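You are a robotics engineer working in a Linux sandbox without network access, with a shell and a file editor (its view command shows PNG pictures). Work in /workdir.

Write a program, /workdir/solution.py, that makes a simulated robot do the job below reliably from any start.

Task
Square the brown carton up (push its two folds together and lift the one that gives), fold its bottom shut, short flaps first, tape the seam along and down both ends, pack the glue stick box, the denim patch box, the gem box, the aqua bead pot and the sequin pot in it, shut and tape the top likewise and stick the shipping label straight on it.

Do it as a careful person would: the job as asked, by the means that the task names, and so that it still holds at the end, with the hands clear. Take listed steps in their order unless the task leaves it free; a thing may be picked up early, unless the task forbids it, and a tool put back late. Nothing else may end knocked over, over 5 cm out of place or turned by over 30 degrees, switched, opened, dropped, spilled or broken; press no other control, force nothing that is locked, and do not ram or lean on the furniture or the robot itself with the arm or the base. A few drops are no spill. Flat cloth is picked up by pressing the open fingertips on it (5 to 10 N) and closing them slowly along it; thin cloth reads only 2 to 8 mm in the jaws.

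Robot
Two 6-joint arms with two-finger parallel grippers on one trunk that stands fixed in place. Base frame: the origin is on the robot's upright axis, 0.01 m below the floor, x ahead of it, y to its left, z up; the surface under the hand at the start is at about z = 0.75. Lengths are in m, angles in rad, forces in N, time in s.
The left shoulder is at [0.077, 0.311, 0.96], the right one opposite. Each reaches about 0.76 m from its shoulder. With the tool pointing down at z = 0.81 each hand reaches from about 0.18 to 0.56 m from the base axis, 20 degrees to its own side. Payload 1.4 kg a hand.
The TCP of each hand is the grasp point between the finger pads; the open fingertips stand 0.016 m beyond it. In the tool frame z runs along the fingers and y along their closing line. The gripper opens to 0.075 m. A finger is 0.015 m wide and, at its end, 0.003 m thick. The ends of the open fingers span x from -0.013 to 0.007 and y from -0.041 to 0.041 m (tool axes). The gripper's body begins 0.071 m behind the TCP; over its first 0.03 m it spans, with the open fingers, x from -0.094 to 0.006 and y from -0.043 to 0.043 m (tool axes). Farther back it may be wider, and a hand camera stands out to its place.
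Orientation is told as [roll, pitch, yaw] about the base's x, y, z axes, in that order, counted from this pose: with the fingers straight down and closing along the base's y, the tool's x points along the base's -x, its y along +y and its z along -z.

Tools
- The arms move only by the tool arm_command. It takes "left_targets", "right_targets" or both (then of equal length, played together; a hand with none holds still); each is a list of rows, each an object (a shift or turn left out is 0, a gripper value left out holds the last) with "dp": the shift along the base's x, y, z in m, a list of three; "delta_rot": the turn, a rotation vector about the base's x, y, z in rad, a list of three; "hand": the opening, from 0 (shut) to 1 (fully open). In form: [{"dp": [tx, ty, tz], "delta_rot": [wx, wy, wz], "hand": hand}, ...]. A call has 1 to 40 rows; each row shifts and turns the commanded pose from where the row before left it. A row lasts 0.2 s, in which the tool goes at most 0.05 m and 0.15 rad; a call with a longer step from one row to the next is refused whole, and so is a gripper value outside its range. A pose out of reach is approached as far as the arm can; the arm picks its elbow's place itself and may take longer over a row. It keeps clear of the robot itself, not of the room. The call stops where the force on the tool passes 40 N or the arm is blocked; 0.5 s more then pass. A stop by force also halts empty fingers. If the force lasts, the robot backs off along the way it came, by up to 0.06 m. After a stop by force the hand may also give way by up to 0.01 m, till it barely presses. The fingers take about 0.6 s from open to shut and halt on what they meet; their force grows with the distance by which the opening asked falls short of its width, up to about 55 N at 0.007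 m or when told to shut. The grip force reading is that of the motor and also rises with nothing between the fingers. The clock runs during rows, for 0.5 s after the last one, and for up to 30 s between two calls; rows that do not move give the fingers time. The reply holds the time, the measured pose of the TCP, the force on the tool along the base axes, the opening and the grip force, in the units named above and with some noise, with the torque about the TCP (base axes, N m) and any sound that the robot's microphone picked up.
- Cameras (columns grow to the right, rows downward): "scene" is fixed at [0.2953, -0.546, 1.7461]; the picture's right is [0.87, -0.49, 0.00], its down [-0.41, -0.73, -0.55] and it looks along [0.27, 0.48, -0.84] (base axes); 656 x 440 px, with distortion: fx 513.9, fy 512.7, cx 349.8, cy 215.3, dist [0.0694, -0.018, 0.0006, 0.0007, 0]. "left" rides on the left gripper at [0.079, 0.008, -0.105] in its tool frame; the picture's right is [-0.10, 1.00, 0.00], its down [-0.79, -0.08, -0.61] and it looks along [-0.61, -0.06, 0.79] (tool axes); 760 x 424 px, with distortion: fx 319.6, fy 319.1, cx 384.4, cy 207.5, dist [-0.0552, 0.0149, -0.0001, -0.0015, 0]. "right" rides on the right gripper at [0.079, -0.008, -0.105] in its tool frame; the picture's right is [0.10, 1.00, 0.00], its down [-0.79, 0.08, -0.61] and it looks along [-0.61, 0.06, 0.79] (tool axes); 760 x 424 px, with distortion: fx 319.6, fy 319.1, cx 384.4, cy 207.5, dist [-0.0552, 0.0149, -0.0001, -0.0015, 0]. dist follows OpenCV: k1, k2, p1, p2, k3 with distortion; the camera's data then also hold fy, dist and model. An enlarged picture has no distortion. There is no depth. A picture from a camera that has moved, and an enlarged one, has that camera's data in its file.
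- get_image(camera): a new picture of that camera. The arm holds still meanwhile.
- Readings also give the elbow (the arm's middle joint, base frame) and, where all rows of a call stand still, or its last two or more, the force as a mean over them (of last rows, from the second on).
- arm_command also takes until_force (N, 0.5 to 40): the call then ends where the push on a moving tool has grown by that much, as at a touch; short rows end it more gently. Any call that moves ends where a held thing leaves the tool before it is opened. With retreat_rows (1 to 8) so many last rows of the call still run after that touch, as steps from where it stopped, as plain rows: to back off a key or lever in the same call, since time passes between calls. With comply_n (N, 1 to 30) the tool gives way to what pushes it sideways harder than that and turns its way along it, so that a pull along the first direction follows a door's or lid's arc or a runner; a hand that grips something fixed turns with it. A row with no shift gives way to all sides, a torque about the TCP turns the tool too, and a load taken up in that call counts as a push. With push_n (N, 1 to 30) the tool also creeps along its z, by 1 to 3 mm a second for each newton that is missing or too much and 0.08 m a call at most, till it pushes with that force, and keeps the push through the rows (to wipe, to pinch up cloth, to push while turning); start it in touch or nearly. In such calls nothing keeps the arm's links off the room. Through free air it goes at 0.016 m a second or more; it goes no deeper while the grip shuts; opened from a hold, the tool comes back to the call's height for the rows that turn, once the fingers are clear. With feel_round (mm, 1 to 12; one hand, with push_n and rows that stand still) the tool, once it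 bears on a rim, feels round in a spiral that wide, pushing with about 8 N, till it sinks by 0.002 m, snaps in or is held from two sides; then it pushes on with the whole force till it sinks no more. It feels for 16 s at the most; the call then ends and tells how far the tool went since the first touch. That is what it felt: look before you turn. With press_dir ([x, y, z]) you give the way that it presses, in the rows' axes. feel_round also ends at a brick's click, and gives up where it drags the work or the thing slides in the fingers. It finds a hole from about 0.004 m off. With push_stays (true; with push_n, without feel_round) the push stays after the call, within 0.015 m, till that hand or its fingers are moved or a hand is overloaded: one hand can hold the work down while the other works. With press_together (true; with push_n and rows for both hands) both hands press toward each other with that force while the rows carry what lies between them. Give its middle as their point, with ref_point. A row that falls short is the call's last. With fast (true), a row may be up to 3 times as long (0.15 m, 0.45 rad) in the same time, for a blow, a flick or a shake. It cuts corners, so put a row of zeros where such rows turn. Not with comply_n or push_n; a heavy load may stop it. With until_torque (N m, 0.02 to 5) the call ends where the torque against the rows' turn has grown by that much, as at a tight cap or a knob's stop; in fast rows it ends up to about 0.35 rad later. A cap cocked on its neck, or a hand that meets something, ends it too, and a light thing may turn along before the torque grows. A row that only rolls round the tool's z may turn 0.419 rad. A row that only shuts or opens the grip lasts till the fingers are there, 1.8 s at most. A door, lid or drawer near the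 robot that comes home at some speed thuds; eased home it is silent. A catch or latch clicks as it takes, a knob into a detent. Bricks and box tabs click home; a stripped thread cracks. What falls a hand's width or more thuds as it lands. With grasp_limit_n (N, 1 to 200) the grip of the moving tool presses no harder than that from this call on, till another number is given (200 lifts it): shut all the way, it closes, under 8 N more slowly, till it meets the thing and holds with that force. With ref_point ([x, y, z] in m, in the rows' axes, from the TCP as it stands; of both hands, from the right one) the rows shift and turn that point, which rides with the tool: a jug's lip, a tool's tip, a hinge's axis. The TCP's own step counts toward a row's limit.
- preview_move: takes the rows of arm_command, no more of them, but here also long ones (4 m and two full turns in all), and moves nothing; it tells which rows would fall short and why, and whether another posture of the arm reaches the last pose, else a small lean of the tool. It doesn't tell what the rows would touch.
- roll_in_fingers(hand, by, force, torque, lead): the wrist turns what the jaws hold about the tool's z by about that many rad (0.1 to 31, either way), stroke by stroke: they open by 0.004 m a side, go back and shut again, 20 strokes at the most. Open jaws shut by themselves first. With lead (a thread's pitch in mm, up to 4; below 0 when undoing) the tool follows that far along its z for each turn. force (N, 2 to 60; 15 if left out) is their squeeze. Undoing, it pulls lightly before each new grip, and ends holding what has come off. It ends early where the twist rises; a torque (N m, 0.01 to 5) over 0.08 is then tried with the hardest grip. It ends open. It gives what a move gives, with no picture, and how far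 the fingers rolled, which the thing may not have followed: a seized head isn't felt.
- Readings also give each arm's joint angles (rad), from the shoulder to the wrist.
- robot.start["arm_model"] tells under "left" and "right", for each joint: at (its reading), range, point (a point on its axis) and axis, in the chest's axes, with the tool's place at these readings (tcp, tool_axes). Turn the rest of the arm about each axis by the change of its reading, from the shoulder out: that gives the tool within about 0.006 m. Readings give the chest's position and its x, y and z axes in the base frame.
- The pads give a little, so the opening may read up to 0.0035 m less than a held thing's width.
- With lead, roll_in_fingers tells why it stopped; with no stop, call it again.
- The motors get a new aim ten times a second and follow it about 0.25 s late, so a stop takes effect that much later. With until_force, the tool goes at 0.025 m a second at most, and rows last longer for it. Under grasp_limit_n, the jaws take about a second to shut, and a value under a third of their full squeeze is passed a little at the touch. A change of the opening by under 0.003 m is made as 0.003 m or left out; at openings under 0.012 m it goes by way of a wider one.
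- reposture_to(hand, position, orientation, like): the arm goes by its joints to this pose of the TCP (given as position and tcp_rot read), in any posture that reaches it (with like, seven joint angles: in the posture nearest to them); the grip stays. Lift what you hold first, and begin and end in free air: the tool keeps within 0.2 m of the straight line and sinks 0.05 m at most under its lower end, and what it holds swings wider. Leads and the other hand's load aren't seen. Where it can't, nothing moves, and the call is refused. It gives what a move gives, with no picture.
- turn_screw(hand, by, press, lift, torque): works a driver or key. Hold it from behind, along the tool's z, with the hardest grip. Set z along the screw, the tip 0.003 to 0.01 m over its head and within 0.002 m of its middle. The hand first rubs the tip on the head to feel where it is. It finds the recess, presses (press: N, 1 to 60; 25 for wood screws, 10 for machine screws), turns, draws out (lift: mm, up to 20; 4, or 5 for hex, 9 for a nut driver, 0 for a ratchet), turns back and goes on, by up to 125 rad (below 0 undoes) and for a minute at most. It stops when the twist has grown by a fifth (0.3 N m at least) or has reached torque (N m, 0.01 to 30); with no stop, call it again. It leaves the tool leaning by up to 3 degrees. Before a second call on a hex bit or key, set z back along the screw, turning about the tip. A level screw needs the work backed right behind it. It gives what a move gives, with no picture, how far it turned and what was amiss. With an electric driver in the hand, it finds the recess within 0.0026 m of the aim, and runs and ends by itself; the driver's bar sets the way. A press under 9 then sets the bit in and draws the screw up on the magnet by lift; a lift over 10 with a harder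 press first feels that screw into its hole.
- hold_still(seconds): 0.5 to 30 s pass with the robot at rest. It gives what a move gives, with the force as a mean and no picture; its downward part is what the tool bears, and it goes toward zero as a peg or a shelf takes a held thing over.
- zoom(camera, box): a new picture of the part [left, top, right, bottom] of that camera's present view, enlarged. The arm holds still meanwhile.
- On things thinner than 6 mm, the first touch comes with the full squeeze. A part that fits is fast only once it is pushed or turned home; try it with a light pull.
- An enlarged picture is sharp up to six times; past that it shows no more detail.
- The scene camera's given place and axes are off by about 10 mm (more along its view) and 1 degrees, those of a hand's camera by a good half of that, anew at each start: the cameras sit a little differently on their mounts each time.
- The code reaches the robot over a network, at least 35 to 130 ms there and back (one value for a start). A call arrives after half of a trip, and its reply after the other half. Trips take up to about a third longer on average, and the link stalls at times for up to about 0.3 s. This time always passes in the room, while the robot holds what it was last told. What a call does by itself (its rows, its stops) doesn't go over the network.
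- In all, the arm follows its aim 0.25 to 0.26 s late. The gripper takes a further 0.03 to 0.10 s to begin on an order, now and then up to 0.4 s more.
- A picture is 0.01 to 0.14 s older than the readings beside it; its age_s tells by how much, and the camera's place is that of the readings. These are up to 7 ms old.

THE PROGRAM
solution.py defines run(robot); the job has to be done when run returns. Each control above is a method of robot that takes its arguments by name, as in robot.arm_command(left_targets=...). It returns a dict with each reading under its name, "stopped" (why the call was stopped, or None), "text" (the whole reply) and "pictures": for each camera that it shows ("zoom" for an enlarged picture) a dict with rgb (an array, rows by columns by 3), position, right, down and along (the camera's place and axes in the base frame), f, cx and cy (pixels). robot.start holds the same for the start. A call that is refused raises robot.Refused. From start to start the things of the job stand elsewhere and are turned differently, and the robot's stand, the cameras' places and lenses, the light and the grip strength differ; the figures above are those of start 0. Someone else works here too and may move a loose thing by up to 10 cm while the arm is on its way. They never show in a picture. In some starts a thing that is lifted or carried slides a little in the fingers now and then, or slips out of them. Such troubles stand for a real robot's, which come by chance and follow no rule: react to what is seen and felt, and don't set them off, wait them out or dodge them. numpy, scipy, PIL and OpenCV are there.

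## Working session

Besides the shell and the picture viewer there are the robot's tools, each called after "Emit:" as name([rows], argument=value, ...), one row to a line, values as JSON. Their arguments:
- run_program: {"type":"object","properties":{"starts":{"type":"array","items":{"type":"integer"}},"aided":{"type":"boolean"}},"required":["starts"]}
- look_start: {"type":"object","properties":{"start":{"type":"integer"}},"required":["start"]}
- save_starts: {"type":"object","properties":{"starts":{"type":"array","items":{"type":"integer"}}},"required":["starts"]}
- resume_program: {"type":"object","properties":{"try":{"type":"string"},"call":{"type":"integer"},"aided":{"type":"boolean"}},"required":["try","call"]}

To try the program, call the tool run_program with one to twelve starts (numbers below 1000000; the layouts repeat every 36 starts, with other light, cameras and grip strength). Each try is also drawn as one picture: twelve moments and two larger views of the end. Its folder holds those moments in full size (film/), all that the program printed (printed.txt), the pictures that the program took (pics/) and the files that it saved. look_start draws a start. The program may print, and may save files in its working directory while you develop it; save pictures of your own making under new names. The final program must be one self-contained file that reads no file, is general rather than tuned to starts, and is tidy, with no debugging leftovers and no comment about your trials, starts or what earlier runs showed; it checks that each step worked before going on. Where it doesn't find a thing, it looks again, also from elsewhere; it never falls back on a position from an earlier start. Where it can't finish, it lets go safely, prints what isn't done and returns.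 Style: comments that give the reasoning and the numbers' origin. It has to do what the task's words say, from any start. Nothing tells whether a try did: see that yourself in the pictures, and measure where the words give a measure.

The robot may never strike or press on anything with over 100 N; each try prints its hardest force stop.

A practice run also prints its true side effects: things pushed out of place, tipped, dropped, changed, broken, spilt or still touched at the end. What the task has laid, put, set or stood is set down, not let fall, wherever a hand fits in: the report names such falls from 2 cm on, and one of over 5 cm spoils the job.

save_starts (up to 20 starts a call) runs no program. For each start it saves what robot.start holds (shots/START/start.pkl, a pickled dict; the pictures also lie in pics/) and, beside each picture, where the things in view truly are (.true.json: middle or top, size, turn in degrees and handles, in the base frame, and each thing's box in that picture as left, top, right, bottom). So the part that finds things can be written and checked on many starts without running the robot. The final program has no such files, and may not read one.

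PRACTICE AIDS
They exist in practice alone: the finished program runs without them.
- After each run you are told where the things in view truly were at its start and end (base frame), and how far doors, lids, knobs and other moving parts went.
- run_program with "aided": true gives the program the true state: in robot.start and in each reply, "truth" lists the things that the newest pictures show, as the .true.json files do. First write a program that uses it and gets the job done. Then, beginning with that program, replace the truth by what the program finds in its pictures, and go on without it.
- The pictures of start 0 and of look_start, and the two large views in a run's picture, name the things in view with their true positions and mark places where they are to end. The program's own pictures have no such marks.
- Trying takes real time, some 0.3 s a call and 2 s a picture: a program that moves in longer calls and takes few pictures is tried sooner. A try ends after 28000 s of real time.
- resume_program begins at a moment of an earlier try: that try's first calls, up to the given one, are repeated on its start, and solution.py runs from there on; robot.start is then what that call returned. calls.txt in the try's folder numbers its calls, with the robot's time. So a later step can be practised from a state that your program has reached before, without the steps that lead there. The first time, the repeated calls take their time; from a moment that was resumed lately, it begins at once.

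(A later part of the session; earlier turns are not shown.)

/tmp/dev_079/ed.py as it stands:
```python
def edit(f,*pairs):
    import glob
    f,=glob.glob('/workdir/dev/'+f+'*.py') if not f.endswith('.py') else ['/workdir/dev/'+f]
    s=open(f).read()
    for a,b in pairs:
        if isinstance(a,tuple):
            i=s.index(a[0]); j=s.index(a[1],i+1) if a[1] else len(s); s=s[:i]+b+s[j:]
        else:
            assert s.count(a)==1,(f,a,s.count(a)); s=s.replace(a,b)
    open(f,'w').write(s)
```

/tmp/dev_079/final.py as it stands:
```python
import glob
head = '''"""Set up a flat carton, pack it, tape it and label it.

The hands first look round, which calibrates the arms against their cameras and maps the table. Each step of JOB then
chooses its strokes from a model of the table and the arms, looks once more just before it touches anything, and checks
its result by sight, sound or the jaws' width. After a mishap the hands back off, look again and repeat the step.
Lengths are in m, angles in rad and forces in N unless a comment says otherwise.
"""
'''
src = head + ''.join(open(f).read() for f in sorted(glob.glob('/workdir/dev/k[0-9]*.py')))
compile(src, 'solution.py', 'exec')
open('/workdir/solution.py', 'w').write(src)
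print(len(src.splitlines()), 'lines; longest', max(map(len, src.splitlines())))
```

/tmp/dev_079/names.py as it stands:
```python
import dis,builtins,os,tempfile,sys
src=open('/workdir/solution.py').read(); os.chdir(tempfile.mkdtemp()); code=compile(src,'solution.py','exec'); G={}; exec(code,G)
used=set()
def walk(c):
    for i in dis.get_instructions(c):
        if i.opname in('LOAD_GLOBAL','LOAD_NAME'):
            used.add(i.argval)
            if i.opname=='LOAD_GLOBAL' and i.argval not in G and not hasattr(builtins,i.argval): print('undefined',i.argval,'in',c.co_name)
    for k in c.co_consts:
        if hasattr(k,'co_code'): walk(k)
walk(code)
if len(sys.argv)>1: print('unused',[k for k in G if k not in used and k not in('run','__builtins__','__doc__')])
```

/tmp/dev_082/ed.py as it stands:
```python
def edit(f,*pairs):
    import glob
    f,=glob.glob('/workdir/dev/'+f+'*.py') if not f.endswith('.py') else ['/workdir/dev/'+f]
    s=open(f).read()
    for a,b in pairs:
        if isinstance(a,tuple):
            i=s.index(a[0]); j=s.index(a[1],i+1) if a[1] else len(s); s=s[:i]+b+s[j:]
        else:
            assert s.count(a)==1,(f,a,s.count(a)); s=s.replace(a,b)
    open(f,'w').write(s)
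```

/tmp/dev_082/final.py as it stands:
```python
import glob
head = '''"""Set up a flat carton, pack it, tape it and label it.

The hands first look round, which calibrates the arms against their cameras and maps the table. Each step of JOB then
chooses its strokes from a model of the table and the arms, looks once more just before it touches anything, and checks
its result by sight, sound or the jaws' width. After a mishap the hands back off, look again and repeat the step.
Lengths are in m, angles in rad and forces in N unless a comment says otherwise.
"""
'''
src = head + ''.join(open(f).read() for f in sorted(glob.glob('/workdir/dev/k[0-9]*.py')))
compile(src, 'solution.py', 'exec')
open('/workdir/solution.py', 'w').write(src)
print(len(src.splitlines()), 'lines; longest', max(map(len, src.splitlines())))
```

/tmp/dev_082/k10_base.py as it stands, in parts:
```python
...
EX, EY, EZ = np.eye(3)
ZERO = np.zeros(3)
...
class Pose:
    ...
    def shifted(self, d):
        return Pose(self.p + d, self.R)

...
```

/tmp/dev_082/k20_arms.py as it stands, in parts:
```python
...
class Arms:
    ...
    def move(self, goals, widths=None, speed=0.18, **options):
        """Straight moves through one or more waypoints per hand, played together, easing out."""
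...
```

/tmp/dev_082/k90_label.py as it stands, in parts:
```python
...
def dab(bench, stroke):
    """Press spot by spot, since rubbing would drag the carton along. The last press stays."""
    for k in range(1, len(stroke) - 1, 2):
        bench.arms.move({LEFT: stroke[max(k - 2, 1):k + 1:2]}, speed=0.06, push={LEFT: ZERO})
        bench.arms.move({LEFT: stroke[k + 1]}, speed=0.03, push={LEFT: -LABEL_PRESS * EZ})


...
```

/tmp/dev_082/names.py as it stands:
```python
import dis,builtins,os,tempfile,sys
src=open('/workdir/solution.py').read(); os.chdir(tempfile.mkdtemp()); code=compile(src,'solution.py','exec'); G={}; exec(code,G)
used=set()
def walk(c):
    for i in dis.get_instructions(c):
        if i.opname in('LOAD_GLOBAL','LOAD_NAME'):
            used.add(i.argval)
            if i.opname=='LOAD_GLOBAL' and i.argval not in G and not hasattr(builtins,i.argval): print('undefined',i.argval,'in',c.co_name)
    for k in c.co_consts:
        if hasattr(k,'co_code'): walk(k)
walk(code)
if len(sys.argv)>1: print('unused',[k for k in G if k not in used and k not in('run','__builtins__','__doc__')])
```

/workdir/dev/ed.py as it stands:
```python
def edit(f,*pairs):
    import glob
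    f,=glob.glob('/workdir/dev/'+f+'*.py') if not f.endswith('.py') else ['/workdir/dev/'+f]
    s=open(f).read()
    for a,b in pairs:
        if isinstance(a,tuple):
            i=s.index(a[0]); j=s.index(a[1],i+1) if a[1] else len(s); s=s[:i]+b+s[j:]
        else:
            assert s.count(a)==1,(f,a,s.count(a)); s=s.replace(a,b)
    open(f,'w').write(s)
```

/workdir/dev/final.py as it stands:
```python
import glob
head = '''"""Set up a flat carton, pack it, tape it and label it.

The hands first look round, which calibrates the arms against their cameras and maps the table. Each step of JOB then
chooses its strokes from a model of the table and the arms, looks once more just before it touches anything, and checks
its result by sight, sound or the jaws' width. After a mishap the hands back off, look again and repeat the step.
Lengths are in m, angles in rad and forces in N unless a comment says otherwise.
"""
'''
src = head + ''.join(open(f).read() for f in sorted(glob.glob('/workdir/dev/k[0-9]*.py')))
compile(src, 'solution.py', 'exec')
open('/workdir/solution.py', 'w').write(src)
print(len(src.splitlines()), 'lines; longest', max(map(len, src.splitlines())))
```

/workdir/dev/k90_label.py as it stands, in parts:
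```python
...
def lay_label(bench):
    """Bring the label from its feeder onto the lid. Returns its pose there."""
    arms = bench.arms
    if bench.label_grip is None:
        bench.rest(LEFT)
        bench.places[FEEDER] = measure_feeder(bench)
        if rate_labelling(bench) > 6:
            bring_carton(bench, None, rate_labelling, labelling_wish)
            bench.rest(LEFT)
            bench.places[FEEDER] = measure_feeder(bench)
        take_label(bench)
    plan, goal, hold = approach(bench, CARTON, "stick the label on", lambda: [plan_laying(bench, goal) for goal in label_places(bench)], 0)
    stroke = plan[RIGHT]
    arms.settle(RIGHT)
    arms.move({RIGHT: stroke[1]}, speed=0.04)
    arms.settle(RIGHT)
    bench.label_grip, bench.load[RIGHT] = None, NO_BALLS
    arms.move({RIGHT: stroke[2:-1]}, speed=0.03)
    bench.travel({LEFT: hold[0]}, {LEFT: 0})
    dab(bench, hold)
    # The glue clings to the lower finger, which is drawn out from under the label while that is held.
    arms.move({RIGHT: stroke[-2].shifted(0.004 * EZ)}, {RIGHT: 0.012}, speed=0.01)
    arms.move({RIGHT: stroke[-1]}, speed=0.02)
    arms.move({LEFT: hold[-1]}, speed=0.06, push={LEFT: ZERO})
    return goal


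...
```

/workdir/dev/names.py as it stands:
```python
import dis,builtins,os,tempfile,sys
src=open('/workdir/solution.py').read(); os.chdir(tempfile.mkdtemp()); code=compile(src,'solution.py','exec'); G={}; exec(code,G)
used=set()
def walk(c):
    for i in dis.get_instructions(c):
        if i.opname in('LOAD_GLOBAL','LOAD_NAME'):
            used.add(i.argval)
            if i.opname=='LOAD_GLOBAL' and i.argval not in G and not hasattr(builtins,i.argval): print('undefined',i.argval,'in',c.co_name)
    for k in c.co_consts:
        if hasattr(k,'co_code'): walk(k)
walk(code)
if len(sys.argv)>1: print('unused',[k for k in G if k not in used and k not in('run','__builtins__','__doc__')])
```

```bash
cd /workdir && python3 - <<'E'
exec(open('/workdir/dev/ed.py').read())
edit('k90',("""    dab(bench, hold)
    # The glue clings to the lower finger, which is drawn out from under the label while that is held.
    arms.move({RIGHT: stroke[-2].shifted(0.004 * EZ)}, {RIGHT: 0.012}, speed=0.01)
""","""    dab(bench, hold[:6])
    # The last spot is so near the jaws that the label would be stretched taut there, so they open first.
    arms.move({LEFT: hold[3]}, speed=0.06, push={LEFT: ZERO})
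    arms.move({RIGHT: stroke[-2].shifted(0.004 * EZ)}, {RIGHT: 0.012}, speed=0.01)
    dab(bench, hold[4:])
    # The glue clings to the lower finger, which is drawn out from under the label while that is held.
"""))
E
dev/J "LAST=12; SUBST=False" 0; timeout 280 python3 dev/dry.py 2 2>&1 | tail -3 | cut -c1-200; timeout 280 dev/S 0,12 23 7 | cut -c1-700
```

```text
>P While finding the things: the carton can't be seen.
> GAVE UP 0
dry calls 1001 worst margin (np.float64(0.006), 104, 'right', array([ 0.246, -0.055,  1.148]))
7 park-tape-gun:0.0 take-tape-gun:0.1 | push-flat:5.0! squar-up:2.5 | slide:1.2 carry:0.9 carry:0.3 bend-flap:0.3 bend-flap:0.4 fold-short-flaps:2.3 (0.44,-0.04,33)| carry:0.4 fold-long-flap:0.3 shut-long-flap:0.1 shut-long-flap:0.2 (0.44,-0.04,48)| take-tape-gun:0.0 tape-seam:1.4 | turn-over:2.3 | carry:0.7 bend-flap:0.1 pack-glue-stick-box:0.3 pack-sequi-pot:0.4 pack-gem-box:0.6 pack-denim-patch-box:0.6 pack-aqua-bead-pot:1.0 (0.42,-0.00,38)| carry:0.1 fold-short-flaps:2.0 | fold-long-flap:0.4 shut-long-flap:1.7 shut-long-flap:0.1 (0.44,-0.00,48)| take-tape-gun:0.0 tape-seam:1.5 | take-label:3.5 stick-label-on:1.3 press-label-on:0.4 press-label-on:0.4 | take-tape-gun:0.1 | T1021 cpu149
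23 park-tape-gun:0.0 take-tape-gun:0.1 | push-flat:1.8 squar-up:1.8 | carry:1.4 carry:0.3 bend-flap:0.2 bend-flap:0.4 fold-short-flaps:0.5 (0.44,-0.08,28)| carry:0.4 fold-long-flap:0.3 shut-long-flap:0.1 shut-long-flap:0.2 (0.44,-0.04,48)| take-tape-gun:0.0 tape-seam:1.9 | turn-over:2.2 | carry:0.7 bend-flap:0.2 pack-sequi-pot:0.4 pack-gem-box:0.5 pack-aqua-bead-pot:1.0 pack-denim-patch-box:2.2 reach-glue-stick-box:6.5! pack-glue-stick-box:1.4 (0.44,-0.00,38)| carry:0.1 fold-short-flaps:1.2 | fold-long-flap:0.3 shut-long-flap:0.2 shut-long-flap:0.2 (0.44,-0.08,43)| take-tape-gun:0.0 tape-seam:0.4 | slide:0.5 take-label:0.4 stick-label-on:0.8 press-label-on:0.2 press-label-on:0.2 | take-tape-
```

Emit:
run_program(starts=[3011,3005,239,3012,3013,3014,3015,3016,3017,3018,3019,3020], aided=true)

```text
start 3011: the program ran to its end; ended at 2492 s after 1209 calls; force stops 0; side effects: none; picture: runs/083_start3011/film.png
truly, at the start (base frame, m): brown carton middle [0.507, 0.169, 0.75], turned -90.0 degrees; glue stick box middle [0.706, 0.442, 0.768], turned -94.0 degrees; brown carton inside top [0.462, 0.169, 0.837], turned -90.0 degrees; denim patch box middle [0.626, 0.448, 0.767], turned -94.0 degrees; gem box middle [0.544, 0.454, 0.769], turned -94.0 degrees; aqua bead pot middle [0.47, 0.504, 0.775], turned -94.0 degrees; sequin pot middle [0.463, 0.415, 0.775], turned -94.0 degrees; shipping label middle [0.758, -0.11, 0.823], turned -85.0 degrees; brown carton back bottom flap middle [0.412, -0.001, 0.76], turned to 0.0 degrees (shut 90.0, open 0.0); brown carton right bottom flap middle [0.416, -0.036, 0.753], turned to -0.0 degrees (shut 90.0, open 0.0); brown carton front bottom flap middle [0.413, 0.169, 0.75], turned to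 0.0 degrees (shut 90.0, open 0.0); brown carton back wall middle [0.506, -0.001, 0.76], turned to 178.0 degrees (shut 90.0, open 0.0); brown carton left bottom flap middle [0.417, 0.204, 0.757], turned to 0.0 degrees (shut 90.0, open 0.0); brown carton left wall middle [0.507, 0.204, 0.757], turned to 2.0 degrees (shut 90.0, open 0.0); brown carton back top flap middle [0.6, -0.002, 0.76], turned to 0.0 degrees (shut 90.0, open 0.0); brown carton front top flap middle [0.601, 0.168, 0.75], turned to 0.0 degrees (shut 90.0, open 0.0)
truly, at the end (base frame, m): brown carton middle [0.521, 0.024, 0.801], turned -43.0 degrees; shipping label middle [0.411, -0.052, 0.853], turned -132.0 degrees; order board middle [0.584, 0.451, 0.752], turned -94.0 degrees; brown carton back wall middle [0.405, -0.105, 0.801], turned to 90.7 degrees (shut 90.0, open 0.0)
truly, parts that move: brown carton back bottom flap turns from 90 (shut) to 0 (open) degrees: 0 at the start, -6.5 to 90.3 on the way, 90 at the end; brown carton right bottom flap turns from 90 (shut) to 0 (open) degrees: -0 at the start, -1.8 to 149.1 on the way, 89.7 at the end; brown carton front bottom flap turns from 90 (shut) to 0 (open) degrees: 0 at the start, -2.3 to 90.4 on the way, 90 at the end; brown carton back wall turns from 90 (shut) to 0 (open) degrees: 178 at the start, 45.7 to 178 on the way, 90.7 at the end; brown carton left bottom flap turns from 90 (shut) to 0 (open) degrees: 0 at the start, -4.6 to 150.5 on the way, 89.7 at the end; brown carton left wall turns from 90 (shut) to 0 (open) degrees: 2 at the start, 2 to 134.3 on the way, 89.3 at the end; brown carton back top flap turns from 90 (shut) to 0 (open) degrees: 0 at the start, -0.9 to 90.3 on the way, 90.2 at the end; brown carton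 front top flap turns from 90 (shut) to 0 (open) degrees: 0 at the start, -6.8 to 90.3 on the way, 89.7 at the end

start 3005: the program ran to its end; ended at 2085 s after 1053 calls; force stops 0; side effects: none; picture: runs/083_start3005/film.png
truly, at the start (base frame, m): brown carton middle [0.475, 0.101, 0.747], turned -80.0 degrees; glue stick box middle [0.552, 0.352, 0.765], turned -98.0 degrees; brown carton inside top [0.431, 0.093, 0.834], turned -80.0 degrees; denim patch box middle [0.473, 0.363, 0.764], turned -98.0 degrees; gem box middle [0.391, 0.374, 0.766], turned -98.0 degrees; aqua bead pot middle [0.32, 0.43, 0.772], turned -98.0 degrees; sequin pot middle [0.308, 0.341, 0.772], turned -98.0 degrees; shipping label middle [0.672, -0.239, 0.82], turned -84.0 degrees; brown carton back bottom flap middle [0.413, -0.083, 0.757], turned to 0.0 degrees (shut 90.0, open 0.0); brown carton front bottom flap middle [0.382, 0.084, 0.747], turned to 0.0 degrees (shut 90.0, open 0.0); brown carton right bottom flap middle [0.423, -0.117, 0.75], turned to -0.0 degrees (shut 90.0, open 0.0); brown carton left bottom flap middle [0.38, 0.119, 0.754], turned to 0.0 degrees (shut 90.0, open 0.0); order board middle [0.433, 0.369, 0.749], turned -98.0 degrees; brown carton back wall middle [0.505, -0.066, 0.757], turned to 178.0 degrees (shut 90.0, open 0.0); brown carton right wall middle [0.511, -0.101, 0.75], turned to 2.0 degrees (shut 90.0, open 0.0); brown carton left wall middle [0.468, 0.135, 0.754], turned to 2.0 degrees (shut 90.0, open 0.0)
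truly, at the end (base frame, m): brown carton middle [0.538, 0.109, 0.798], turned -57.0 degrees; shipping label middle [0.446, 0.01, 0.85], turned 33.0 degrees; order board middle [0.433, 0.369, 0.749], turned -98.0 degrees; red tape gun middle [0.467, -0.309, 0.774], turned 0.0 degrees; brown carton left wall middle [0.398, 0.163, 0.798], turned to 90.0 degrees (shut 90.0, open 0.0); brown carton left top flap middle [0.422, 0.127, 0.844], turned to 89.9 degrees (shut 90.0, open 0.0)
truly, parts that move: brown carton back bottom flap turns from 90 (shut) to 0 (open) degrees: 0 at the start, -7.2 to 90.3 on the way, 90 at the end; brown carton front bottom flap turns from 90 (shut) to 0 (open) degrees: 0 at the start, -2.4 to 90.4 on the way, 90 at the end; brown carton right bottom flap turns from 90 (shut) to 0 (open) degrees: -0 at the start, -2 to 142.9 on the way, 89.7 at the end; brown carton left bottom flap turns from 90 (shut) to 0 (open) degrees: 0 at the start, -1.6 to 153.6 on the way, 89.7 at the end; brown carton back wall turns from 90 (shut) to 0 (open) degrees: 178 at the start, 47.2 to 178 on the way, 90 at the end; brown carton right wall turns from 90 (shut) to 0 (open) degrees: 2 at the start, 2 to 132.8 on the way, 90 at the end; brown carton left wall turns from 90 (shut) to 0 (open) degrees: 2 at the start, 2 to 132.8 on the way, 90 at the end; brown carton left top flap turns from 90 (shut) to 0 (open) degrees: 0 at the start, -53.1 to 141.4 on the way, 89.9 at the end

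start 239: the program ran to its end; ended at 2142 s after 1036 calls; force stops 0; side effects: none; picture: runs/083_start239/film.png
truly, at the start (base frame, m): brown carton middle [0.507, 0.169, 0.747], turned -90.0 degrees; glue stick box middle [0.706, 0.442, 0.765], turned -94.0 degrees; brown carton inside top [0.462, 0.169, 0.834], turned -90.0 degrees; denim patch box middle [0.626, 0.448, 0.764], turned -94.0 degrees; gem box middle [0.544, 0.454, 0.766], turned -94.0 degrees; aqua bead pot middle [0.47, 0.504, 0.772], turned -94.0 degrees; sequin pot middle [0.463, 0.414, 0.772], turned -94.0 degrees; shipping label middle [0.758, -0.11, 0.82], turned -85.0 degrees; brown carton back bottom flap middle [0.412, -0.001, 0.757], turned to 0.0 degrees (shut 90.0, open 0.0); brown carton right bottom flap middle [0.416, -0.036, 0.75], turned to -0.0 degrees (shut 90.0, open 0.0); brown carton front bottom flap middle [0.413, 0.169, 0.747], turned to 0.0 degrees (shut 90.0, open 0.0); brown carton back wall middle [0.506, -0.001, 0.757], turned to 178.0 degrees (shut 90.0, open 0.0); brown carton right wall middle [0.506, -0.037, 0.75], turned to 2.0 degrees (shut 90.0, open 0.0); brown carton left bottom flap middle [0.417, 0.204, 0.754], turned to 0.0 degrees (shut 90.0, open 0.0); brown carton left wall middle [0.507, 0.204, 0.754], turned to 2.0 degrees (shut 90.0, open 0.0); brown carton back top flap middle [0.6, -0.002, 0.757], turned to 0.0 degrees (shut 90.0, open 0.0)
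truly, at the end (base frame, m): brown carton middle [0.509, 0.034, 0.798], turned -39.0 degrees; shipping label middle [0.426, -0.073, 0.85], turned -129.0 degrees; order board middle [0.584, 0.451, 0.749], turned -94.0 degrees; brown carton back wall middle [0.4, -0.101, 0.798], turned to 90.7 degrees (shut 90.0, open 0.0); red tape gun middle [0.547, -0.242, 0.774], turned 7.0 degrees
truly, parts that move: brown carton back bottom flap turns from 90 (shut) to 0 (open) degrees: 0 at the start, -6.5 to 90.3 on the way, 90 at the end; brown carton right bottom flap turns from 90 (shut) to 0 (open) degrees: -0 at the start, -1.5 to 149.8 on the way, 89.7 at the end; brown carton front bottom flap turns from 90 (shut) to 0 (open) degrees: 0 at the start, -2.1 to 90.4 on the way, 90 at the end; brown carton back wall turns from 90 (shut) to 0 (open) degrees: 178 at the start, 45.7 to 178 on the way, 90.7 at the end; brown carton right wall turns from 90 (shut) to 0 (open) degrees: 2 at the start, 2 to 134.3 on the way, 89.3 at the end; brown carton left bottom flap turns from 90 (shut) to 0 (open) degrees: 0 at the start, -4.2 to 152 on the way, 89.7 at the end; brown carton left wall turns from 90 (shut) to 0 (open) degrees: 2 at the start, 2 to 134.3 on the way, 89.3 at the end; brown carton back top flap turns from 90 (shut) to 0 (open) degrees: 0 at the start, -0.5 to 90.3 on the way, 90.1 at the end

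start 3012: the program ran to its end; ended at 1896 s after 939 calls; force stops 0; side effects: none; picture: runs/083_start3012/film.png
truly, at the start (base frame, m): brown carton middle [0.485, 0.009, 0.736], turned -106.0 degrees; glue stick box middle [0.389, 0.277, 0.754], turned 83.0 degrees; brown carton inside top [0.442, 0.021, 0.823], turned -106.0 degrees; denim patch box middle [0.468, 0.267, 0.753], turned 83.0 degrees; gem box middle [0.549, 0.257, 0.755], turned 83.0 degrees; aqua bead pot middle [0.621, 0.203, 0.761], turned 83.0 degrees; sequin pot middle [0.632, 0.292, 0.761], turned 83.0 degrees; shipping label middle [0.694, -0.367, 0.809], turned -90.0 degrees; brown carton back bottom flap middle [0.349, -0.129, 0.746], turned to 0.0 degrees (shut 90.0, open 0.0); brown carton right bottom flap middle [0.344, -0.164, 0.739], turned to -0.0 degrees (shut 90.0, open 0.0); brown carton back wall middle [0.44, -0.154, 0.746], turned to 178.0 degrees (shut 90.0, open 0.0); brown carton front bottom flap middle [0.395, 0.035, 0.736], turned to 0.0 degrees (shut 90.0, open 0.0); brown carton right wall middle [0.43, -0.188, 0.739], turned to 2.0 degrees (shut 90.0, open 0.0); brown carton left bottom flap middle [0.408, 0.067, 0.743], turned to 0.0 degrees (shut 90.0, open 0.0); brown carton left wall middle [0.495, 0.043, 0.743], turned to 2.0 degrees (shut 90.0, open 0.0); brown carton back top flap middle [0.53, -0.18, 0.746], turned to 0.0 degrees (shut 90.0, open 0.0)
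truly, at the end (base frame, m): brown carton middle [0.409, -0.133, 0.786], turned 149.0 degrees; shipping label middle [0.458, 0.0, 0.839], turned -121.0 degrees; red tape gun middle [0.465, -0.486, 0.763], turned -5.0 degrees; order board middle [0.513, 0.261, 0.738], turned 83.0 degrees; brown carton front top flap middle [0.432, -0.096, 0.837], turned to 90.1 degrees (shut 90.0, open 0.0)
truly, parts that move: brown carton back bottom flap turns from 90 (shut) to 0 (open) degrees: 0 at the start, -7 to 90.4 on the way, 90 at the end; brown carton right bottom flap turns from 90 (shut) to 0 (open) degrees: -0 at the start, -2.7 to 150.6 on the way, 89.7 at the end; brown carton back wall turns from 90 (shut) to 0 (open) degrees: 178 at the start, 47.3 to 178 on the way, 88.6 at the end; brown carton front bottom flap turns from 90 (shut) to 0 (open) degrees: 0 at the start, -1.6 to 90.3 on the way, 90 at the end; brown carton right wall turns from 90 (shut) to 0 (open) degrees: 2 at the start, 2 to 132.7 on the way, 91.4 at the end; brown carton left bottom flap turns from 90 (shut) to 0 (open) degrees: 0 at the start, -3 to 148.4 on the way, 89.7 at the end; brown carton left wall turns from 90 (shut) to 0 (open) degrees: 2 at the start, 2 to 132.7 on the way, 91.4 at the end; brown carton back top flap turns from 90 (shut) to 0 (open) degrees: 0 at the start, -6.8 to 90.3 on the way, 90 at the end

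start 3013: the program ran to its end; ended at 2204 s after 1095 calls; force stops 0; side effects: none; picture: runs/083_start3013/film.png
truly, at the start (base frame, m): brown carton middle [0.51, 0.15, 0.747], turned -84.0 degrees; glue stick box middle [0.579, 0.428, 0.765], turned -81.0 degrees; brown carton inside top [0.465, 0.145, 0.833], turned -84.0 degrees; denim patch box middle [0.5, 0.415, 0.764], turned -81.0 degrees; gem box middle [0.419, 0.402, 0.766], turned -81.0 degrees; aqua bead pot middle [0.335, 0.433, 0.772], turned -81.0 degrees; sequin pot middle [0.35, 0.344, 0.772], turned -81.0 degrees; shipping label middle [0.746, -0.138, 0.82], turned -92.0 degrees; brown carton back bottom flap middle [0.436, -0.029, 0.756], turned to 0.0 degrees (shut 90.0, open 0.0); brown carton front bottom flap middle [0.416, 0.139, 0.747], turned to 0.0 degrees (shut 90.0, open 0.0); brown carton right bottom flap middle [0.443, -0.064, 0.75], turned to -0.0 degrees (shut 90.0, open 0.0); brown carton left bottom flap middle [0.416, 0.175, 0.754], turned to 0.0 degrees (shut 90.0, open 0.0); brown carton back wall middle [0.529, -0.019, 0.756], turned to 178.0 degrees (shut 90.0, open 0.0); brown carton right wall middle [0.533, -0.054, 0.75], turned to 2.0 degrees (shut 90.0, open 0.0); brown carton left wall middle [0.506, 0.185, 0.754], turned to 2.0 degrees (shut 90.0, open 0.0); order board middle [0.461, 0.408, 0.749], turned -81.0 degrees
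truly, at the end (base frame, m): brown carton middle [0.548, 0.098, 0.797], turned -47.0 degrees; shipping label middle [0.431, 0.036, 0.85], turned -137.0 degrees; order board middle [0.461, 0.409, 0.749], turned -81.0 degrees; brown carton left wall middle [0.4, 0.129, 0.797], turned to 91.0 degrees (shut 90.0, open 0.0); brown carton left top flap middle [0.429, 0.097, 0.844], turned to 89.9 degrees (shut 90.0, open 0.0); red tape gun middle [0.537, -0.262, 0.774], turned 9.0 degrees
truly, parts that move: brown carton back bottom flap turns from 90 (shut) to 0 (open) degrees: 0 at the start, -7.2 to 90.3 on the way, 90 at the end; brown carton front bottom flap turns from 90 (shut) to 0 (open) degrees: 0 at the start, -2.3 to 90.4 on the way, 90 at the end; brown carton right bottom flap turns from 90 (shut) to 0 (open) degrees: -0 at the start, -2.5 to 150.1 on the way, 89.7 at the end; brown carton left bottom flap turns from 90 (shut) to 0 (open) degrees: 0 at the start, -1.9 to 149.9 on the way, 89.7 at the end; brown carton back wall turns from 90 (shut) to 0 (open) degrees: 178 at the start, 45 to 178 on the way, 89 at the end; brown carton right wall turns from 90 (shut) to 0 (open) degrees: 2 at the start, 2 to 135 on the way, 91 at the end; brown carton left wall turns from 90 (shut) to 0 (open) degrees: 2 at the start, 2 to 135 on the way, 91 at the end; brown carton left top flap turns from 90 (shut) to 0 (open) degrees: 0 at the start, -53.4 to 141.4 on the way, 89.9 at the end

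start 3014: the program ran to its end; ended at 1920 s after 948 calls; force stops 0; side effects: none; picture: runs/083_start3014/film.png
truly, at the start (base frame, m): brown carton middle [0.418, 0.031, 0.748], turned -99.0 degrees; glue stick box middle [0.588, 0.331, 0.766], turned -75.0 degrees; brown carton inside top [0.374, 0.038, 0.835], turned -99.0 degrees; denim patch box middle [0.511, 0.31, 0.765], turned -75.0 degrees; gem box middle [0.431, 0.289, 0.767], turned -75.0 degrees; aqua bead pot middle [0.344, 0.312, 0.773], turned -75.0 degrees; sequin pot middle [0.368, 0.225, 0.773], turned -75.0 degrees; shipping label middle [0.635, -0.256, 0.822], turned -96.0 degrees; brown carton front bottom flap middle [0.326, 0.046, 0.748], turned to 0.0 degrees (shut 90.0, open 0.0); brown carton back bottom flap middle [0.3, -0.122, 0.758], turned to 0.0 degrees (shut 90.0, open 0.0); brown carton left bottom flap middle [0.335, 0.08, 0.755], turned to 0.0 degrees (shut 90.0, open 0.0); brown carton back wall middle [0.393, -0.137, 0.758], turned to 178.0 degrees (shut 90.0, open 0.0); brown carton left wall middle [0.424, 0.066, 0.755], turned to 2.0 degrees (shut 90.0, open 0.0); brown carton front top flap middle [0.511, 0.017, 0.748], turned to 0.0 degrees (shut 90.0, open 0.0); brown carton left top flap middle [0.513, 0.053, 0.755], turned to 0.0 degrees (shut 90.0, open 0.0); brown carton back top flap middle [0.485, -0.151, 0.758], turned to 0.0 degrees (shut 90.0, open 0.0)
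truly, at the end (base frame, m): brown carton middle [0.504, 0.016, 0.799], turned -39.0 degrees; shipping label middle [0.42, -0.089, 0.852], turned -130.0 degrees; red tape gun middle [0.407, -0.388, 0.775], turned -5.0 degrees; order board middle [0.472, 0.3, 0.75], turned -75.0 degrees; brown carton back wall middle [0.393, -0.118, 0.799], turned to 89.5 degrees (shut 90.0, open 0.0); brown carton back top flap middle [0.421, -0.084, 0.849], turned to 90.2 degrees (shut 90.0, open 0.0)
truly, parts that move: brown carton front bottom flap turns from 90 (shut) to 0 (open) degrees: 0 at the start, -2.1 to 90.3 on the way, 90 at the end; brown carton back bottom flap turns from 90 (shut) to 0 (open) degrees: 0 at the start, -7.3 to 90.3 on the way, 90 at the end; brown carton left bottom flap turns from 90 (shut) to 0 (open) degrees: 0 at the start, -1.6 to 149.7 on the way, 89.7 at the end; brown carton back wall turns from 90 (shut) to 0 (open) degrees: 178 at the start, 45.2 to 178 on the way, 89.5 at the end; brown carton left wall turns from 90 (shut) to 0 (open) degrees: 2 at the start, 2 to 134.8 on the way, 90.5 at the end; brown carton front top flap turns from 90 (shut) to 0 (open) degrees: 0 at the start, -7.1 to 90.3 on the way, 89.6 at the end; brown carton left top flap turns from 90 (shut) to 0 (open) degrees: 0 at the start, -53.5 to 135.7 on the way, 89.9 at the end; brown carton back top flap turns from 90 (shut) to 0 (open) degrees: 0 at the start, -0.7 to 90.3 on the way, 90.2 at the end

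start 3015: the program ran to its end; ended at 1968 s after 981 calls; force stops 0; side effects: none; picture: runs/083_start3015/film.png
truly, at the start (base frame, m): brown carton middle [0.391, -0.045, 0.746], turned -91.0 degrees; glue stick box middle [0.276, 0.196, 0.765], turned 92.0 degrees; brown carton inside top [0.346, -0.044, 0.833], turned -91.0 degrees; denim patch box middle [0.356, 0.199, 0.764], turned 92.0 degrees; gem box middle [0.438, 0.201, 0.766], turned 92.0 degrees; aqua bead pot middle [0.517, 0.159, 0.772], turned 92.0 degrees; sequin pot middle [0.514, 0.249, 0.772], turned 92.0 degrees; shipping label middle [0.586, -0.395, 0.82], turned -91.0 degrees; order board middle [0.396, 0.2, 0.749], turned 92.0 degrees; brown carton back bottom flap middle [0.292, -0.212, 0.756], turned to 0.0 degrees (shut 90.0, open 0.0); brown carton back wall middle [0.386, -0.215, 0.756], turned to 178.0 degrees (shut 90.0, open 0.0); brown carton front bottom flap middle [0.297, -0.043, 0.746], turned to 0.0 degrees (shut 90.0, open 0.0); brown carton right bottom flap middle [0.295, -0.248, 0.749], turned to -0.0 degrees (shut 90.0, open 0.0); brown carton left bottom flap middle [0.302, -0.008, 0.753], turned to 0.0 degrees (shut 90.0, open 0.0); brown carton right wall middle [0.385, -0.25, 0.749], turned to 2.0 degrees (shut 90.0, open 0.0); brown carton left wall middle [0.391, -0.01, 0.753], turned to 2.0 degrees (shut 90.0, open 0.0)
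truly, at the end (base frame, m): brown carton middle [0.523, -0.004, 0.797], turned -40.0 degrees; shipping label middle [0.476, -0.011, 0.85], turned -129.0 degrees; red tape gun middle [0.363, -0.462, 0.774], turned -1.0 degrees; denim shorts middle [0.573, 0.449, 0.778], its own corners (two of the hem, then the upper outer ends) [[0.561, 0.404, 0.746], [0.691, 0.41, 0.746], [0.692, 0.514, 0.75], [0.545, 0.543, 0.747]], the middle of its top edge [0.649, 0.468, 0.746], 18% lying open; order board middle [0.396, 0.2, 0.749], turned 92.0 degrees; brown carton back wall middle [0.414, -0.139, 0.797], turned to 90.6 degrees (shut 90.0, open 0.0); label feeder middle [0.612, -0.396, 0.782], turned -91.0 degrees; brown carton back top flap middle [0.441, -0.106, 0.848], turned to 90.1 degrees (shut 90.0, open 0.0); brown carton right top flap middle [0.529, -0.122, 0.844], turned to 90.0 degrees (shut 90.0, open 0.0)
truly, parts that move: brown carton back bottom flap turns from 90 (shut) to 0 (open) degrees: 0 at the start, -8.1 to 90.3 on the way, 90 at the end; brown carton back wall turns from 90 (shut) to 0 (open) degrees: 178 at the start, 46.8 to 178 on the way, 90.6 at the end; brown carton front bottom flap turns from 90 (shut) to 0 (open) degrees: 0 at the start, -2.8 to 90.4 on the way, 90 at the end; brown carton right bottom flap turns from 90 (shut) to 0 (open) degrees: -0 at the start, -0 to 144.5 on the way, 89.7 at the end; brown carton left bottom flap turns from 90 (shut) to 0 (open) degrees: 0 at the start, 0 to 156.6 on the way, 89.7 at the end; brown carton right wall turns from 90 (shut) to 0 (open) degrees: 2 at the start, 2 to 133.2 on the way, 89.4 at the end; brown carton left wall turns from 90 (shut) to 0 (open) degrees: 2 at the start, 2 to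 133.2 on the way, 89.4 at the end; brown carton back top flap turns from 90 (shut) to 0 (open) degrees: 0 at the start, -0.4 to 90.3 on the way, 90.1 at the end

start 3016: the program ran to its end; ended at 1934 s after 977 calls; force stops 0; side effects: none; picture: runs/083_start3016/film.png
truly, at the start (base frame, m): brown carton middle [0.493, 0.022, 0.74], turned -91.0 degrees; glue stick box middle [0.617, 0.331, 0.759], turned -80.0 degrees; brown carton inside top [0.449, 0.023, 0.827], turned -91.0 degrees; denim patch box middle [0.538, 0.317, 0.758], turned -80.0 degrees; gem box middle [0.458, 0.303, 0.76], turned -80.0 degrees; aqua bead pot middle [0.373, 0.334, 0.766], turned -80.0 degrees; sequin pot middle [0.389, 0.245, 0.766], turned -80.0 degrees; shipping label middle [0.673, -0.267, 0.814], turned -87.0 degrees; brown carton back bottom flap middle [0.396, -0.145, 0.75], turned to 0.0 degrees (shut 90.0, open 0.0); brown carton front bottom flap middle [0.4, 0.024, 0.74], turned to 0.0 degrees (shut 90.0, open 0.0); brown carton left bottom flap middle [0.404, 0.059, 0.747], turned to 0.0 degrees (shut 90.0, open 0.0); brown carton back wall middle [0.49, -0.147, 0.75], turned to 178.0 degrees (shut 90.0, open 0.0); brown carton left wall middle [0.494, 0.057, 0.747], turned to 2.0 degrees (shut 90.0, open 0.0); order board middle [0.499, 0.31, 0.743], turned -80.0 degrees; brown carton back top flap middle [0.583, -0.15, 0.75], turned to 0.0 degrees (shut 90.0, open 0.0); brown carton front top flap middle [0.587, 0.02, 0.74], turned to 0.0 degrees (shut 90.0, open 0.0)
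truly, at the end (base frame, m): brown carton middle [0.499, 0.03, 0.791], turned -33.0 degrees; shipping label middle [0.404, -0.066, 0.844], turned -124.0 degrees; red tape gun middle [0.449, -0.377, 0.768], turned 6.0 degrees; order board middle [0.499, 0.31, 0.743], turned -80.0 degrees; brown carton back wall middle [0.405, -0.116, 0.791], turned to 90.8 degrees (shut 90.0, open 0.0)
truly, parts that move: brown carton back bottom flap turns from 90 (shut) to 0 (open) degrees: 0 at the start, -7.2 to 90.3 on the way, 90 at the end; brown carton front bottom flap turns from 90 (shut) to 0 (open) degrees: 0 at the start, -2.2 to 90.3 on the way, 90 at the end; brown carton left bottom flap turns from 90 (shut) to 0 (open) degrees: 0 at the start, -0.3 to 135.2 on the way, 89.7 at the end; brown carton back wall turns from 90 (shut) to 0 (open) degrees: 178 at the start, 45 to 178 on the way, 90.8 at the end; brown carton left wall turns from 90 (shut) to 0 (open) degrees: 2 at the start, 2 to 135 on the way, 89.2 at the end; brown carton back top flap turns from 90 (shut) to 0 (open) degrees: 0 at the start, -1.4 to 90.3 on the way, 90.2 at the end; brown carton front top flap turns from 90 (shut) to 0 (open) degrees: 0 at the start, -7.8 to 90.3 on the way, 89.9 at the end; brown carton left top flap turns from 90 (shut) to 0 (open) degrees: 0 at the start, -53.4 to 141.4 on the way, 89.9 at the end

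start 3017: the program ran to its end; ended at 2084 s after 1051 calls; force stops 0; side effects: none; picture: runs/083_start3017/film.png
truly, at the start (base frame, m): brown carton middle [0.506, 0.025, 0.742], turned -86.0 degrees; glue stick box middle [0.714, 0.309, 0.76], turned -85.0 degrees; brown carton inside top [0.461, 0.022, 0.829], turned -86.0 degrees; denim patch box middle [0.635, 0.301, 0.759], turned -85.0 degrees; gem box middle [0.553, 0.293, 0.761], turned -85.0 degrees; aqua bead pot middle [0.471, 0.331, 0.767], turned -85.0 degrees; sequin pot middle [0.48, 0.241, 0.767], turned -85.0 degrees; shipping label middle [0.715, -0.299, 0.816], turned -94.0 degrees; brown carton front bottom flap middle [0.412, 0.018, 0.742], turned to 0.0 degrees (shut 90.0, open 0.0); brown carton back bottom flap middle [0.425, -0.151, 0.752], turned to 0.0 degrees (shut 90.0, open 0.0); brown carton left bottom flap middle [0.413, 0.054, 0.749], turned to 0.0 degrees (shut 90.0, open 0.0); brown carton right bottom flap middle [0.431, -0.186, 0.745], turned to -0.0 degrees (shut 90.0, open 0.0); brown carton left wall middle [0.503, 0.06, 0.749], turned to 2.0 degrees (shut 90.0, open 0.0); brown carton back wall middle [0.519, -0.144, 0.752], turned to 178.0 degrees (shut 90.0, open 0.0); brown carton right wall middle [0.521, -0.179, 0.745], turned to 2.0 degrees (shut 90.0, open 0.0); brown carton left top flap middle [0.593, 0.067, 0.749], turned to 0.0 degrees (shut 90.0, open 0.0)
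truly, at the end (base frame, m): brown carton middle [0.513, -0.008, 0.793], turned -38.0 degrees; shipping label middle [0.461, -0.019, 0.846], turned -129.0 degrees; red tape gun middle [0.496, -0.427, 0.769], turned -11.0 degrees; brown carton back wall middle [0.403, -0.142, 0.793], turned to 89.0 degrees (shut 90.0, open 0.0); brown carton back top flap middle [0.429, -0.109, 0.843], turned to 90.1 degrees (shut 90.0, open 0.0)
truly, parts that move: brown carton front bottom flap turns from 90 (shut) to 0 (open) degrees: 0 at the start, -4.1 to 90.4 on the way, 90 at the end; brown carton back bottom flap turns from 90 (shut) to 0 (open) degrees: 0 at the start, -7.1 to 90.3 on the way, 90 at the end; brown carton left bottom flap turns from 90 (shut) to 0 (open) degrees: 0 at the start, -5.5 to 149.7 on the way, 89.7 at the end; brown carton right bottom flap turns from 90 (shut) to 0 (open) degrees: -0 at the start, -0.8 to 149.6 on the way, 89.7 at the end; brown carton left wall turns from 90 (shut) to 0 (open) degrees: 2 at the start, 2 to 135 on the way, 91 at the end; brown carton back wall turns from 90 (shut) to 0 (open) degrees: 178 at the start, 45 to 178 on the way, 89 at the end; brown carton right wall turns from 90 (shut) to 0 (open) degrees: 2 at the start, 2 to 135 on the way, 91 at the end; brown carton left top flap turns from 90 (shut) to 0 (open) degrees: 0 at the start, -53.7 to 141.4 on the way, 89.8 at the end

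start 3018: the program ran to its end; ended at 2237 s after 1059 calls; force stops 0; side effects: none; picture: runs/083_start3018/film.png
truly, at the start (base frame, m): brown carton middle [0.351, -0.066, 0.742], turned -59.0 degrees; glue stick box middle [0.5, 0.222, 0.761], turned -91.0 degrees; brown carton inside top [0.313, -0.089, 0.829], turned -59.0 degrees; denim patch box middle [0.42, 0.223, 0.76], turned -91.0 degrees; gem box middle [0.338, 0.223, 0.762], turned -91.0 degrees; aqua bead pot middle [0.26, 0.269, 0.768], turned -91.0 degrees; sequin pot middle [0.26, 0.179, 0.768], turned -91.0 degrees; shipping label middle [0.551, -0.37, 0.816], turned -102.0 degrees; brown carton left bottom flap middle [0.256, -0.082, 0.749], turned to 0.0 degrees (shut 90.0, open 0.0); brown carton front bottom flap middle [0.271, -0.114, 0.742], turned to 0.0 degrees (shut 90.0, open 0.0); brown carton left wall middle [0.333, -0.036, 0.749], turned to 2.0 degrees (shut 90.0, open 0.0); brown carton back bottom flap middle [0.358, -0.26, 0.752], turned to 0.0 degrees (shut 90.0, open 0.0); brown carton back wall middle [0.438, -0.212, 0.752], turned to 178.0 degrees (shut 90.0, open 0.0); brown carton left top flap middle [0.411, 0.01, 0.749], turned to 0.0 degrees (shut 90.0, open 0.0); brown carton front top flap middle [0.432, -0.018, 0.742], turned to 0.0 degrees (shut 90.0, open 0.0); brown carton back top flap middle [0.519, -0.164, 0.752], turned to 0.0 degrees (shut 90.0, open 0.0)
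truly, at the end (base frame, m): brown carton middle [0.493, -0.02, 0.793], turned -91.0 degrees; shipping label middle [0.449, -0.053, 0.846], turned 0.0 degrees; red tape gun middle [0.334, -0.45, 0.77], turned -5.0 degrees; order board middle [0.38, 0.223, 0.745], turned -91.0 degrees; label feeder middle [0.576, -0.375, 0.778], turned -102.0 degrees; brown carton right wall middle [0.404, -0.142, 0.793], turned to 89.3 degrees (shut 90.0, open 0.0); denim shorts middle [0.593, 0.457, 0.774], its own corners (two of the hem, then the upper outer ends) [[0.578, 0.413, 0.742], [0.708, 0.411, 0.742], [0.716, 0.515, 0.746], [0.571, 0.553, 0.743]], the middle of its top edge [0.67, 0.471, 0.742], 18% lying open; brown carton right top flap middle [0.404, -0.099, 0.84], turned to 89.9 degrees (shut 90.0, open 0.0); brown carton left wall middle [0.408, 0.102, 0.793], turned to 89.3 degrees (shut 90.0, open 0.0)
truly, parts that move: brown carton left bottom flap turns from 90 (shut) to 0 (open) degrees: 0 at the start, 0 to 151.6 on the way, 89.7 at the end; brown carton front bottom flap turns from 90 (shut) to 0 (open) degrees: 0 at the start, -2.5 to 90.4 on the way, 90 at the end; brown carton left wall turns from 90 (shut) to 0 (open) degrees: 2 at the start, 2 to 134.9 on the way, 89.3 at the end; brown carton back bottom flap turns from 90 (shut) to 0 (open) degrees: 0 at the start, -7.9 to 90.3 on the way, 90 at the end; brown carton back wall turns from 90 (shut) to 0 (open) degrees: 178 at the start, 45.1 to 178 on the way, 90.7 at the end; brown carton left top flap turns from 90 (shut) to 0 (open) degrees: 0 at the start, -53.4 to 141.3 on the way, 89.9 at the end; brown carton front top flap turns from 90 (shut) to 0 (open) degrees: 0 at the start, -8.8 to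 90.3 on the way, 90.2 at the end; brown carton back top flap turns from 90 (shut) to 0 (open) degrees: 0 at the start, -0.4 to 90.3 on the way, 90.1 at the end

start 3019: the program ran to its end; ended at 1961 s after 992 calls; force stops 0; side effects: none; picture: runs/083_start3019/film.png
truly, at the start (base frame, m): brown carton middle [0.514, 0.099, 0.736], turned -104.0 degrees; glue stick box middle [0.44, 0.28, 0.755], turned 179.0 degrees; brown carton inside top [0.471, 0.11, 0.823], turned -104.0 degrees; denim patch box middle [0.441, 0.36, 0.754], turned 179.0 degrees; gem box middle [0.443, 0.442, 0.756], turned 179.0 degrees; aqua bead pot middle [0.489, 0.519, 0.762], turned 179.0 degrees; sequin pot middle [0.399, 0.521, 0.762], turned 179.0 degrees; shipping label middle [0.724, -0.162, 0.81], turned -88.0 degrees; brown carton back bottom flap middle [0.381, -0.042, 0.746], turned to 0.0 degrees (shut 90.0, open 0.0); brown carton right bottom flap middle [0.376, -0.077, 0.739], turned to -0.0 degrees (shut 90.0, open 0.0); brown carton front bottom flap middle [0.423, 0.123, 0.736], turned to 0.0 degrees (shut 90.0, open 0.0); brown carton back wall middle [0.472, -0.065, 0.746], turned to 178.0 degrees (shut 90.0, open 0.0); brown carton right wall middle [0.463, -0.1, 0.739], turned to 2.0 degrees (shut 90.0, open 0.0); brown carton left bottom flap middle [0.436, 0.156, 0.743], turned to 0.0 degrees (shut 90.0, open 0.0); brown carton left wall middle [0.523, 0.133, 0.743], turned to 2.0 degrees (shut 90.0, open 0.0); order board middle [0.442, 0.4, 0.739], turned 179.0 degrees
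truly, at the end (base frame, m): brown carton middle [0.43, -0.02, 0.787], turned 137.0 degrees; shipping label middle [0.435, 0.027, 0.84], turned -135.0 degrees; order board middle [0.442, 0.4, 0.739], turned 179.0 degrees; brown carton right wall middle [0.401, 0.126, 0.787], turned to 90.5 degrees (shut 90.0, open 0.0); red tape gun middle [0.582, -0.344, 0.764], turned 13.0 degrees; brown carton right top flap middle [0.432, 0.096, 0.834], turned to 89.9 degrees (shut 90.0, open 0.0)
truly, parts that move: brown carton back bottom flap turns from 90 (shut) to 0 (open) degrees: 0 at the start, -7.3 to 90.5 on the way, 90 at the end; brown carton right bottom flap turns from 90 (shut) to 0 (open) degrees: -0 at the start, -4.1 to 152.2 on the way, 89.7 at the end; brown carton front bottom flap turns from 90 (shut) to 0 (open) degrees: 0 at the start, -0.9 to 90.5 on the way, 90 at the end; brown carton back wall turns from 90 (shut) to 0 (open) degrees: 178 at the start, 47.1 to 178 on the way, 89.5 at the end; brown carton right wall turns from 90 (shut) to 0 (open) degrees: 2 at the start, 2 to 132.9 on the way, 90.5 at the end; brown carton left bottom flap turns from 90 (shut) to 0 (open) degrees: 0 at the start, 0 to 152.5 on the way, 89.7 at the end; brown carton left wall turns from 90 (shut) to 0 (open) degrees: 2 at the start, 2 to 132.9 on the way, 90.5 at the end; brown carton left top flap turns from 90 (shut) to 0 (open) degrees: 0 at the start, -53 to 136.9 on the way, 89.9 at the end

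start 3020: the program ran to its end; ended at 1948 s after 980 calls; force stops 0; side effects: none; picture: runs/083_start3020/film.png
truly, at the start (base frame, m): brown carton middle [0.506, 0.098, 0.735], turned -71.0 degrees; glue stick box middle [0.652, 0.385, 0.754], turned -79.0 degrees; brown carton inside top [0.464, 0.083, 0.822], turned -71.0 degrees; denim patch box middle [0.573, 0.37, 0.753], turned -79.0 degrees; gem box middle [0.493, 0.356, 0.755], turned -79.0 degrees; aqua bead pot middle [0.408, 0.386, 0.761], turned -79.0 degrees; sequin pot middle [0.424, 0.297, 0.761], turned -79.0 degrees; shipping label middle [0.753, -0.201, 0.809], turned -99.0 degrees; brown carton front bottom flap middle [0.417, 0.067, 0.735], turned to 0.0 degrees (shut 90.0, open 0.0); brown carton left bottom flap middle [0.409, 0.102, 0.742], turned to 0.0 degrees (shut 90.0, open 0.0); brown carton back bottom flap middle [0.472, -0.094, 0.745], turned to 0.0 degrees (shut 90.0, open 0.0); brown carton right bottom flap middle [0.487, -0.126, 0.738], turned to -0.0 degrees (shut 90.0, open 0.0); brown carton left wall middle [0.494, 0.131, 0.742], turned to 2.0 degrees (shut 90.0, open 0.0); brown carton back wall middle [0.561, -0.063, 0.745], turned to 178.0 degrees (shut 90.0, open 0.0); order board middle [0.534, 0.363, 0.738], turned -79.0 degrees; brown carton right wall middle [0.572, -0.097, 0.738], turned to 2.0 degrees (shut 90.0, open 0.0)
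truly, at the end (base frame, m): brown carton middle [0.385, -0.138, 0.786], turned 140.0 degrees; shipping label middle [0.448, -0.022, 0.839], turned -133.0 degrees; order board middle [0.532, 0.363, 0.738], turned -80.0 degrees; red tape gun middle [0.534, -0.327, 0.763], turned -7.0 degrees; brown carton front top flap middle [0.413, -0.105, 0.837], turned to 90.1 degrees (shut 90.0, open 0.0)
truly, parts that move: brown carton front bottom flap turns from 90 (shut) to 0 (open) degrees: 0 at the start, -1.2 to 90.5 on the way, 90 at the end; brown carton left bottom flap turns from 90 (shut) to 0 (open) degrees: 0 at the start, -1.3 to 154.8 on the way, 89.7 at the end; brown carton back bottom flap turns from 90 (shut) to 0 (open) degrees: 0 at the start, -7 to 90.5 on the way, 90 at the end; brown carton right bottom flap turns from 90 (shut) to 0 (open) degrees: -0 at the start, -5 to 139.4 on the way, 89.7 at the end; brown carton left wall turns from 90 (shut) to 0 (open) degrees: 2 at the start, 2 to 135 on the way, 91.3 at the end; brown carton back wall turns from 90 (shut) to 0 (open) degrees: 178 at the start, 45 to 178 on the way, 88.7 at the end; brown carton right wall turns from 90 (shut) to 0 (open) degrees: 2 at the start, 2 to 135 on the way, 91.3 at the end; brown carton left top flap turns from 90 (shut) to 0 (open) degrees: 0 at the start, -52.9 to 133.6 on the way, 89.9 at the end
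```

```bash
cd /workdir && dev/G 83 | cut -c1-170; python3 dev/final.py && python3 dev/names.py; cp solution.py dev/final_083.py
```

```text
 239 
 3005 360:taping the bottom: the tape gun is no longer in the right hand. 
 3011 
 3012 617:packing: a move was cut short (stopped in row 4 (left hand): the held thing left the tool; the commanded pose is now  
 3013 
 3014 
 3015 
 3016 
 3017 468:turning the carton over: the carton fell back. 510:turning the carton over: the carton fell back. 
 3018 
 3019 
 3020 634:packing: the glue stick box has got to where it is hard to reach. 
2771 lines; longest 172
```

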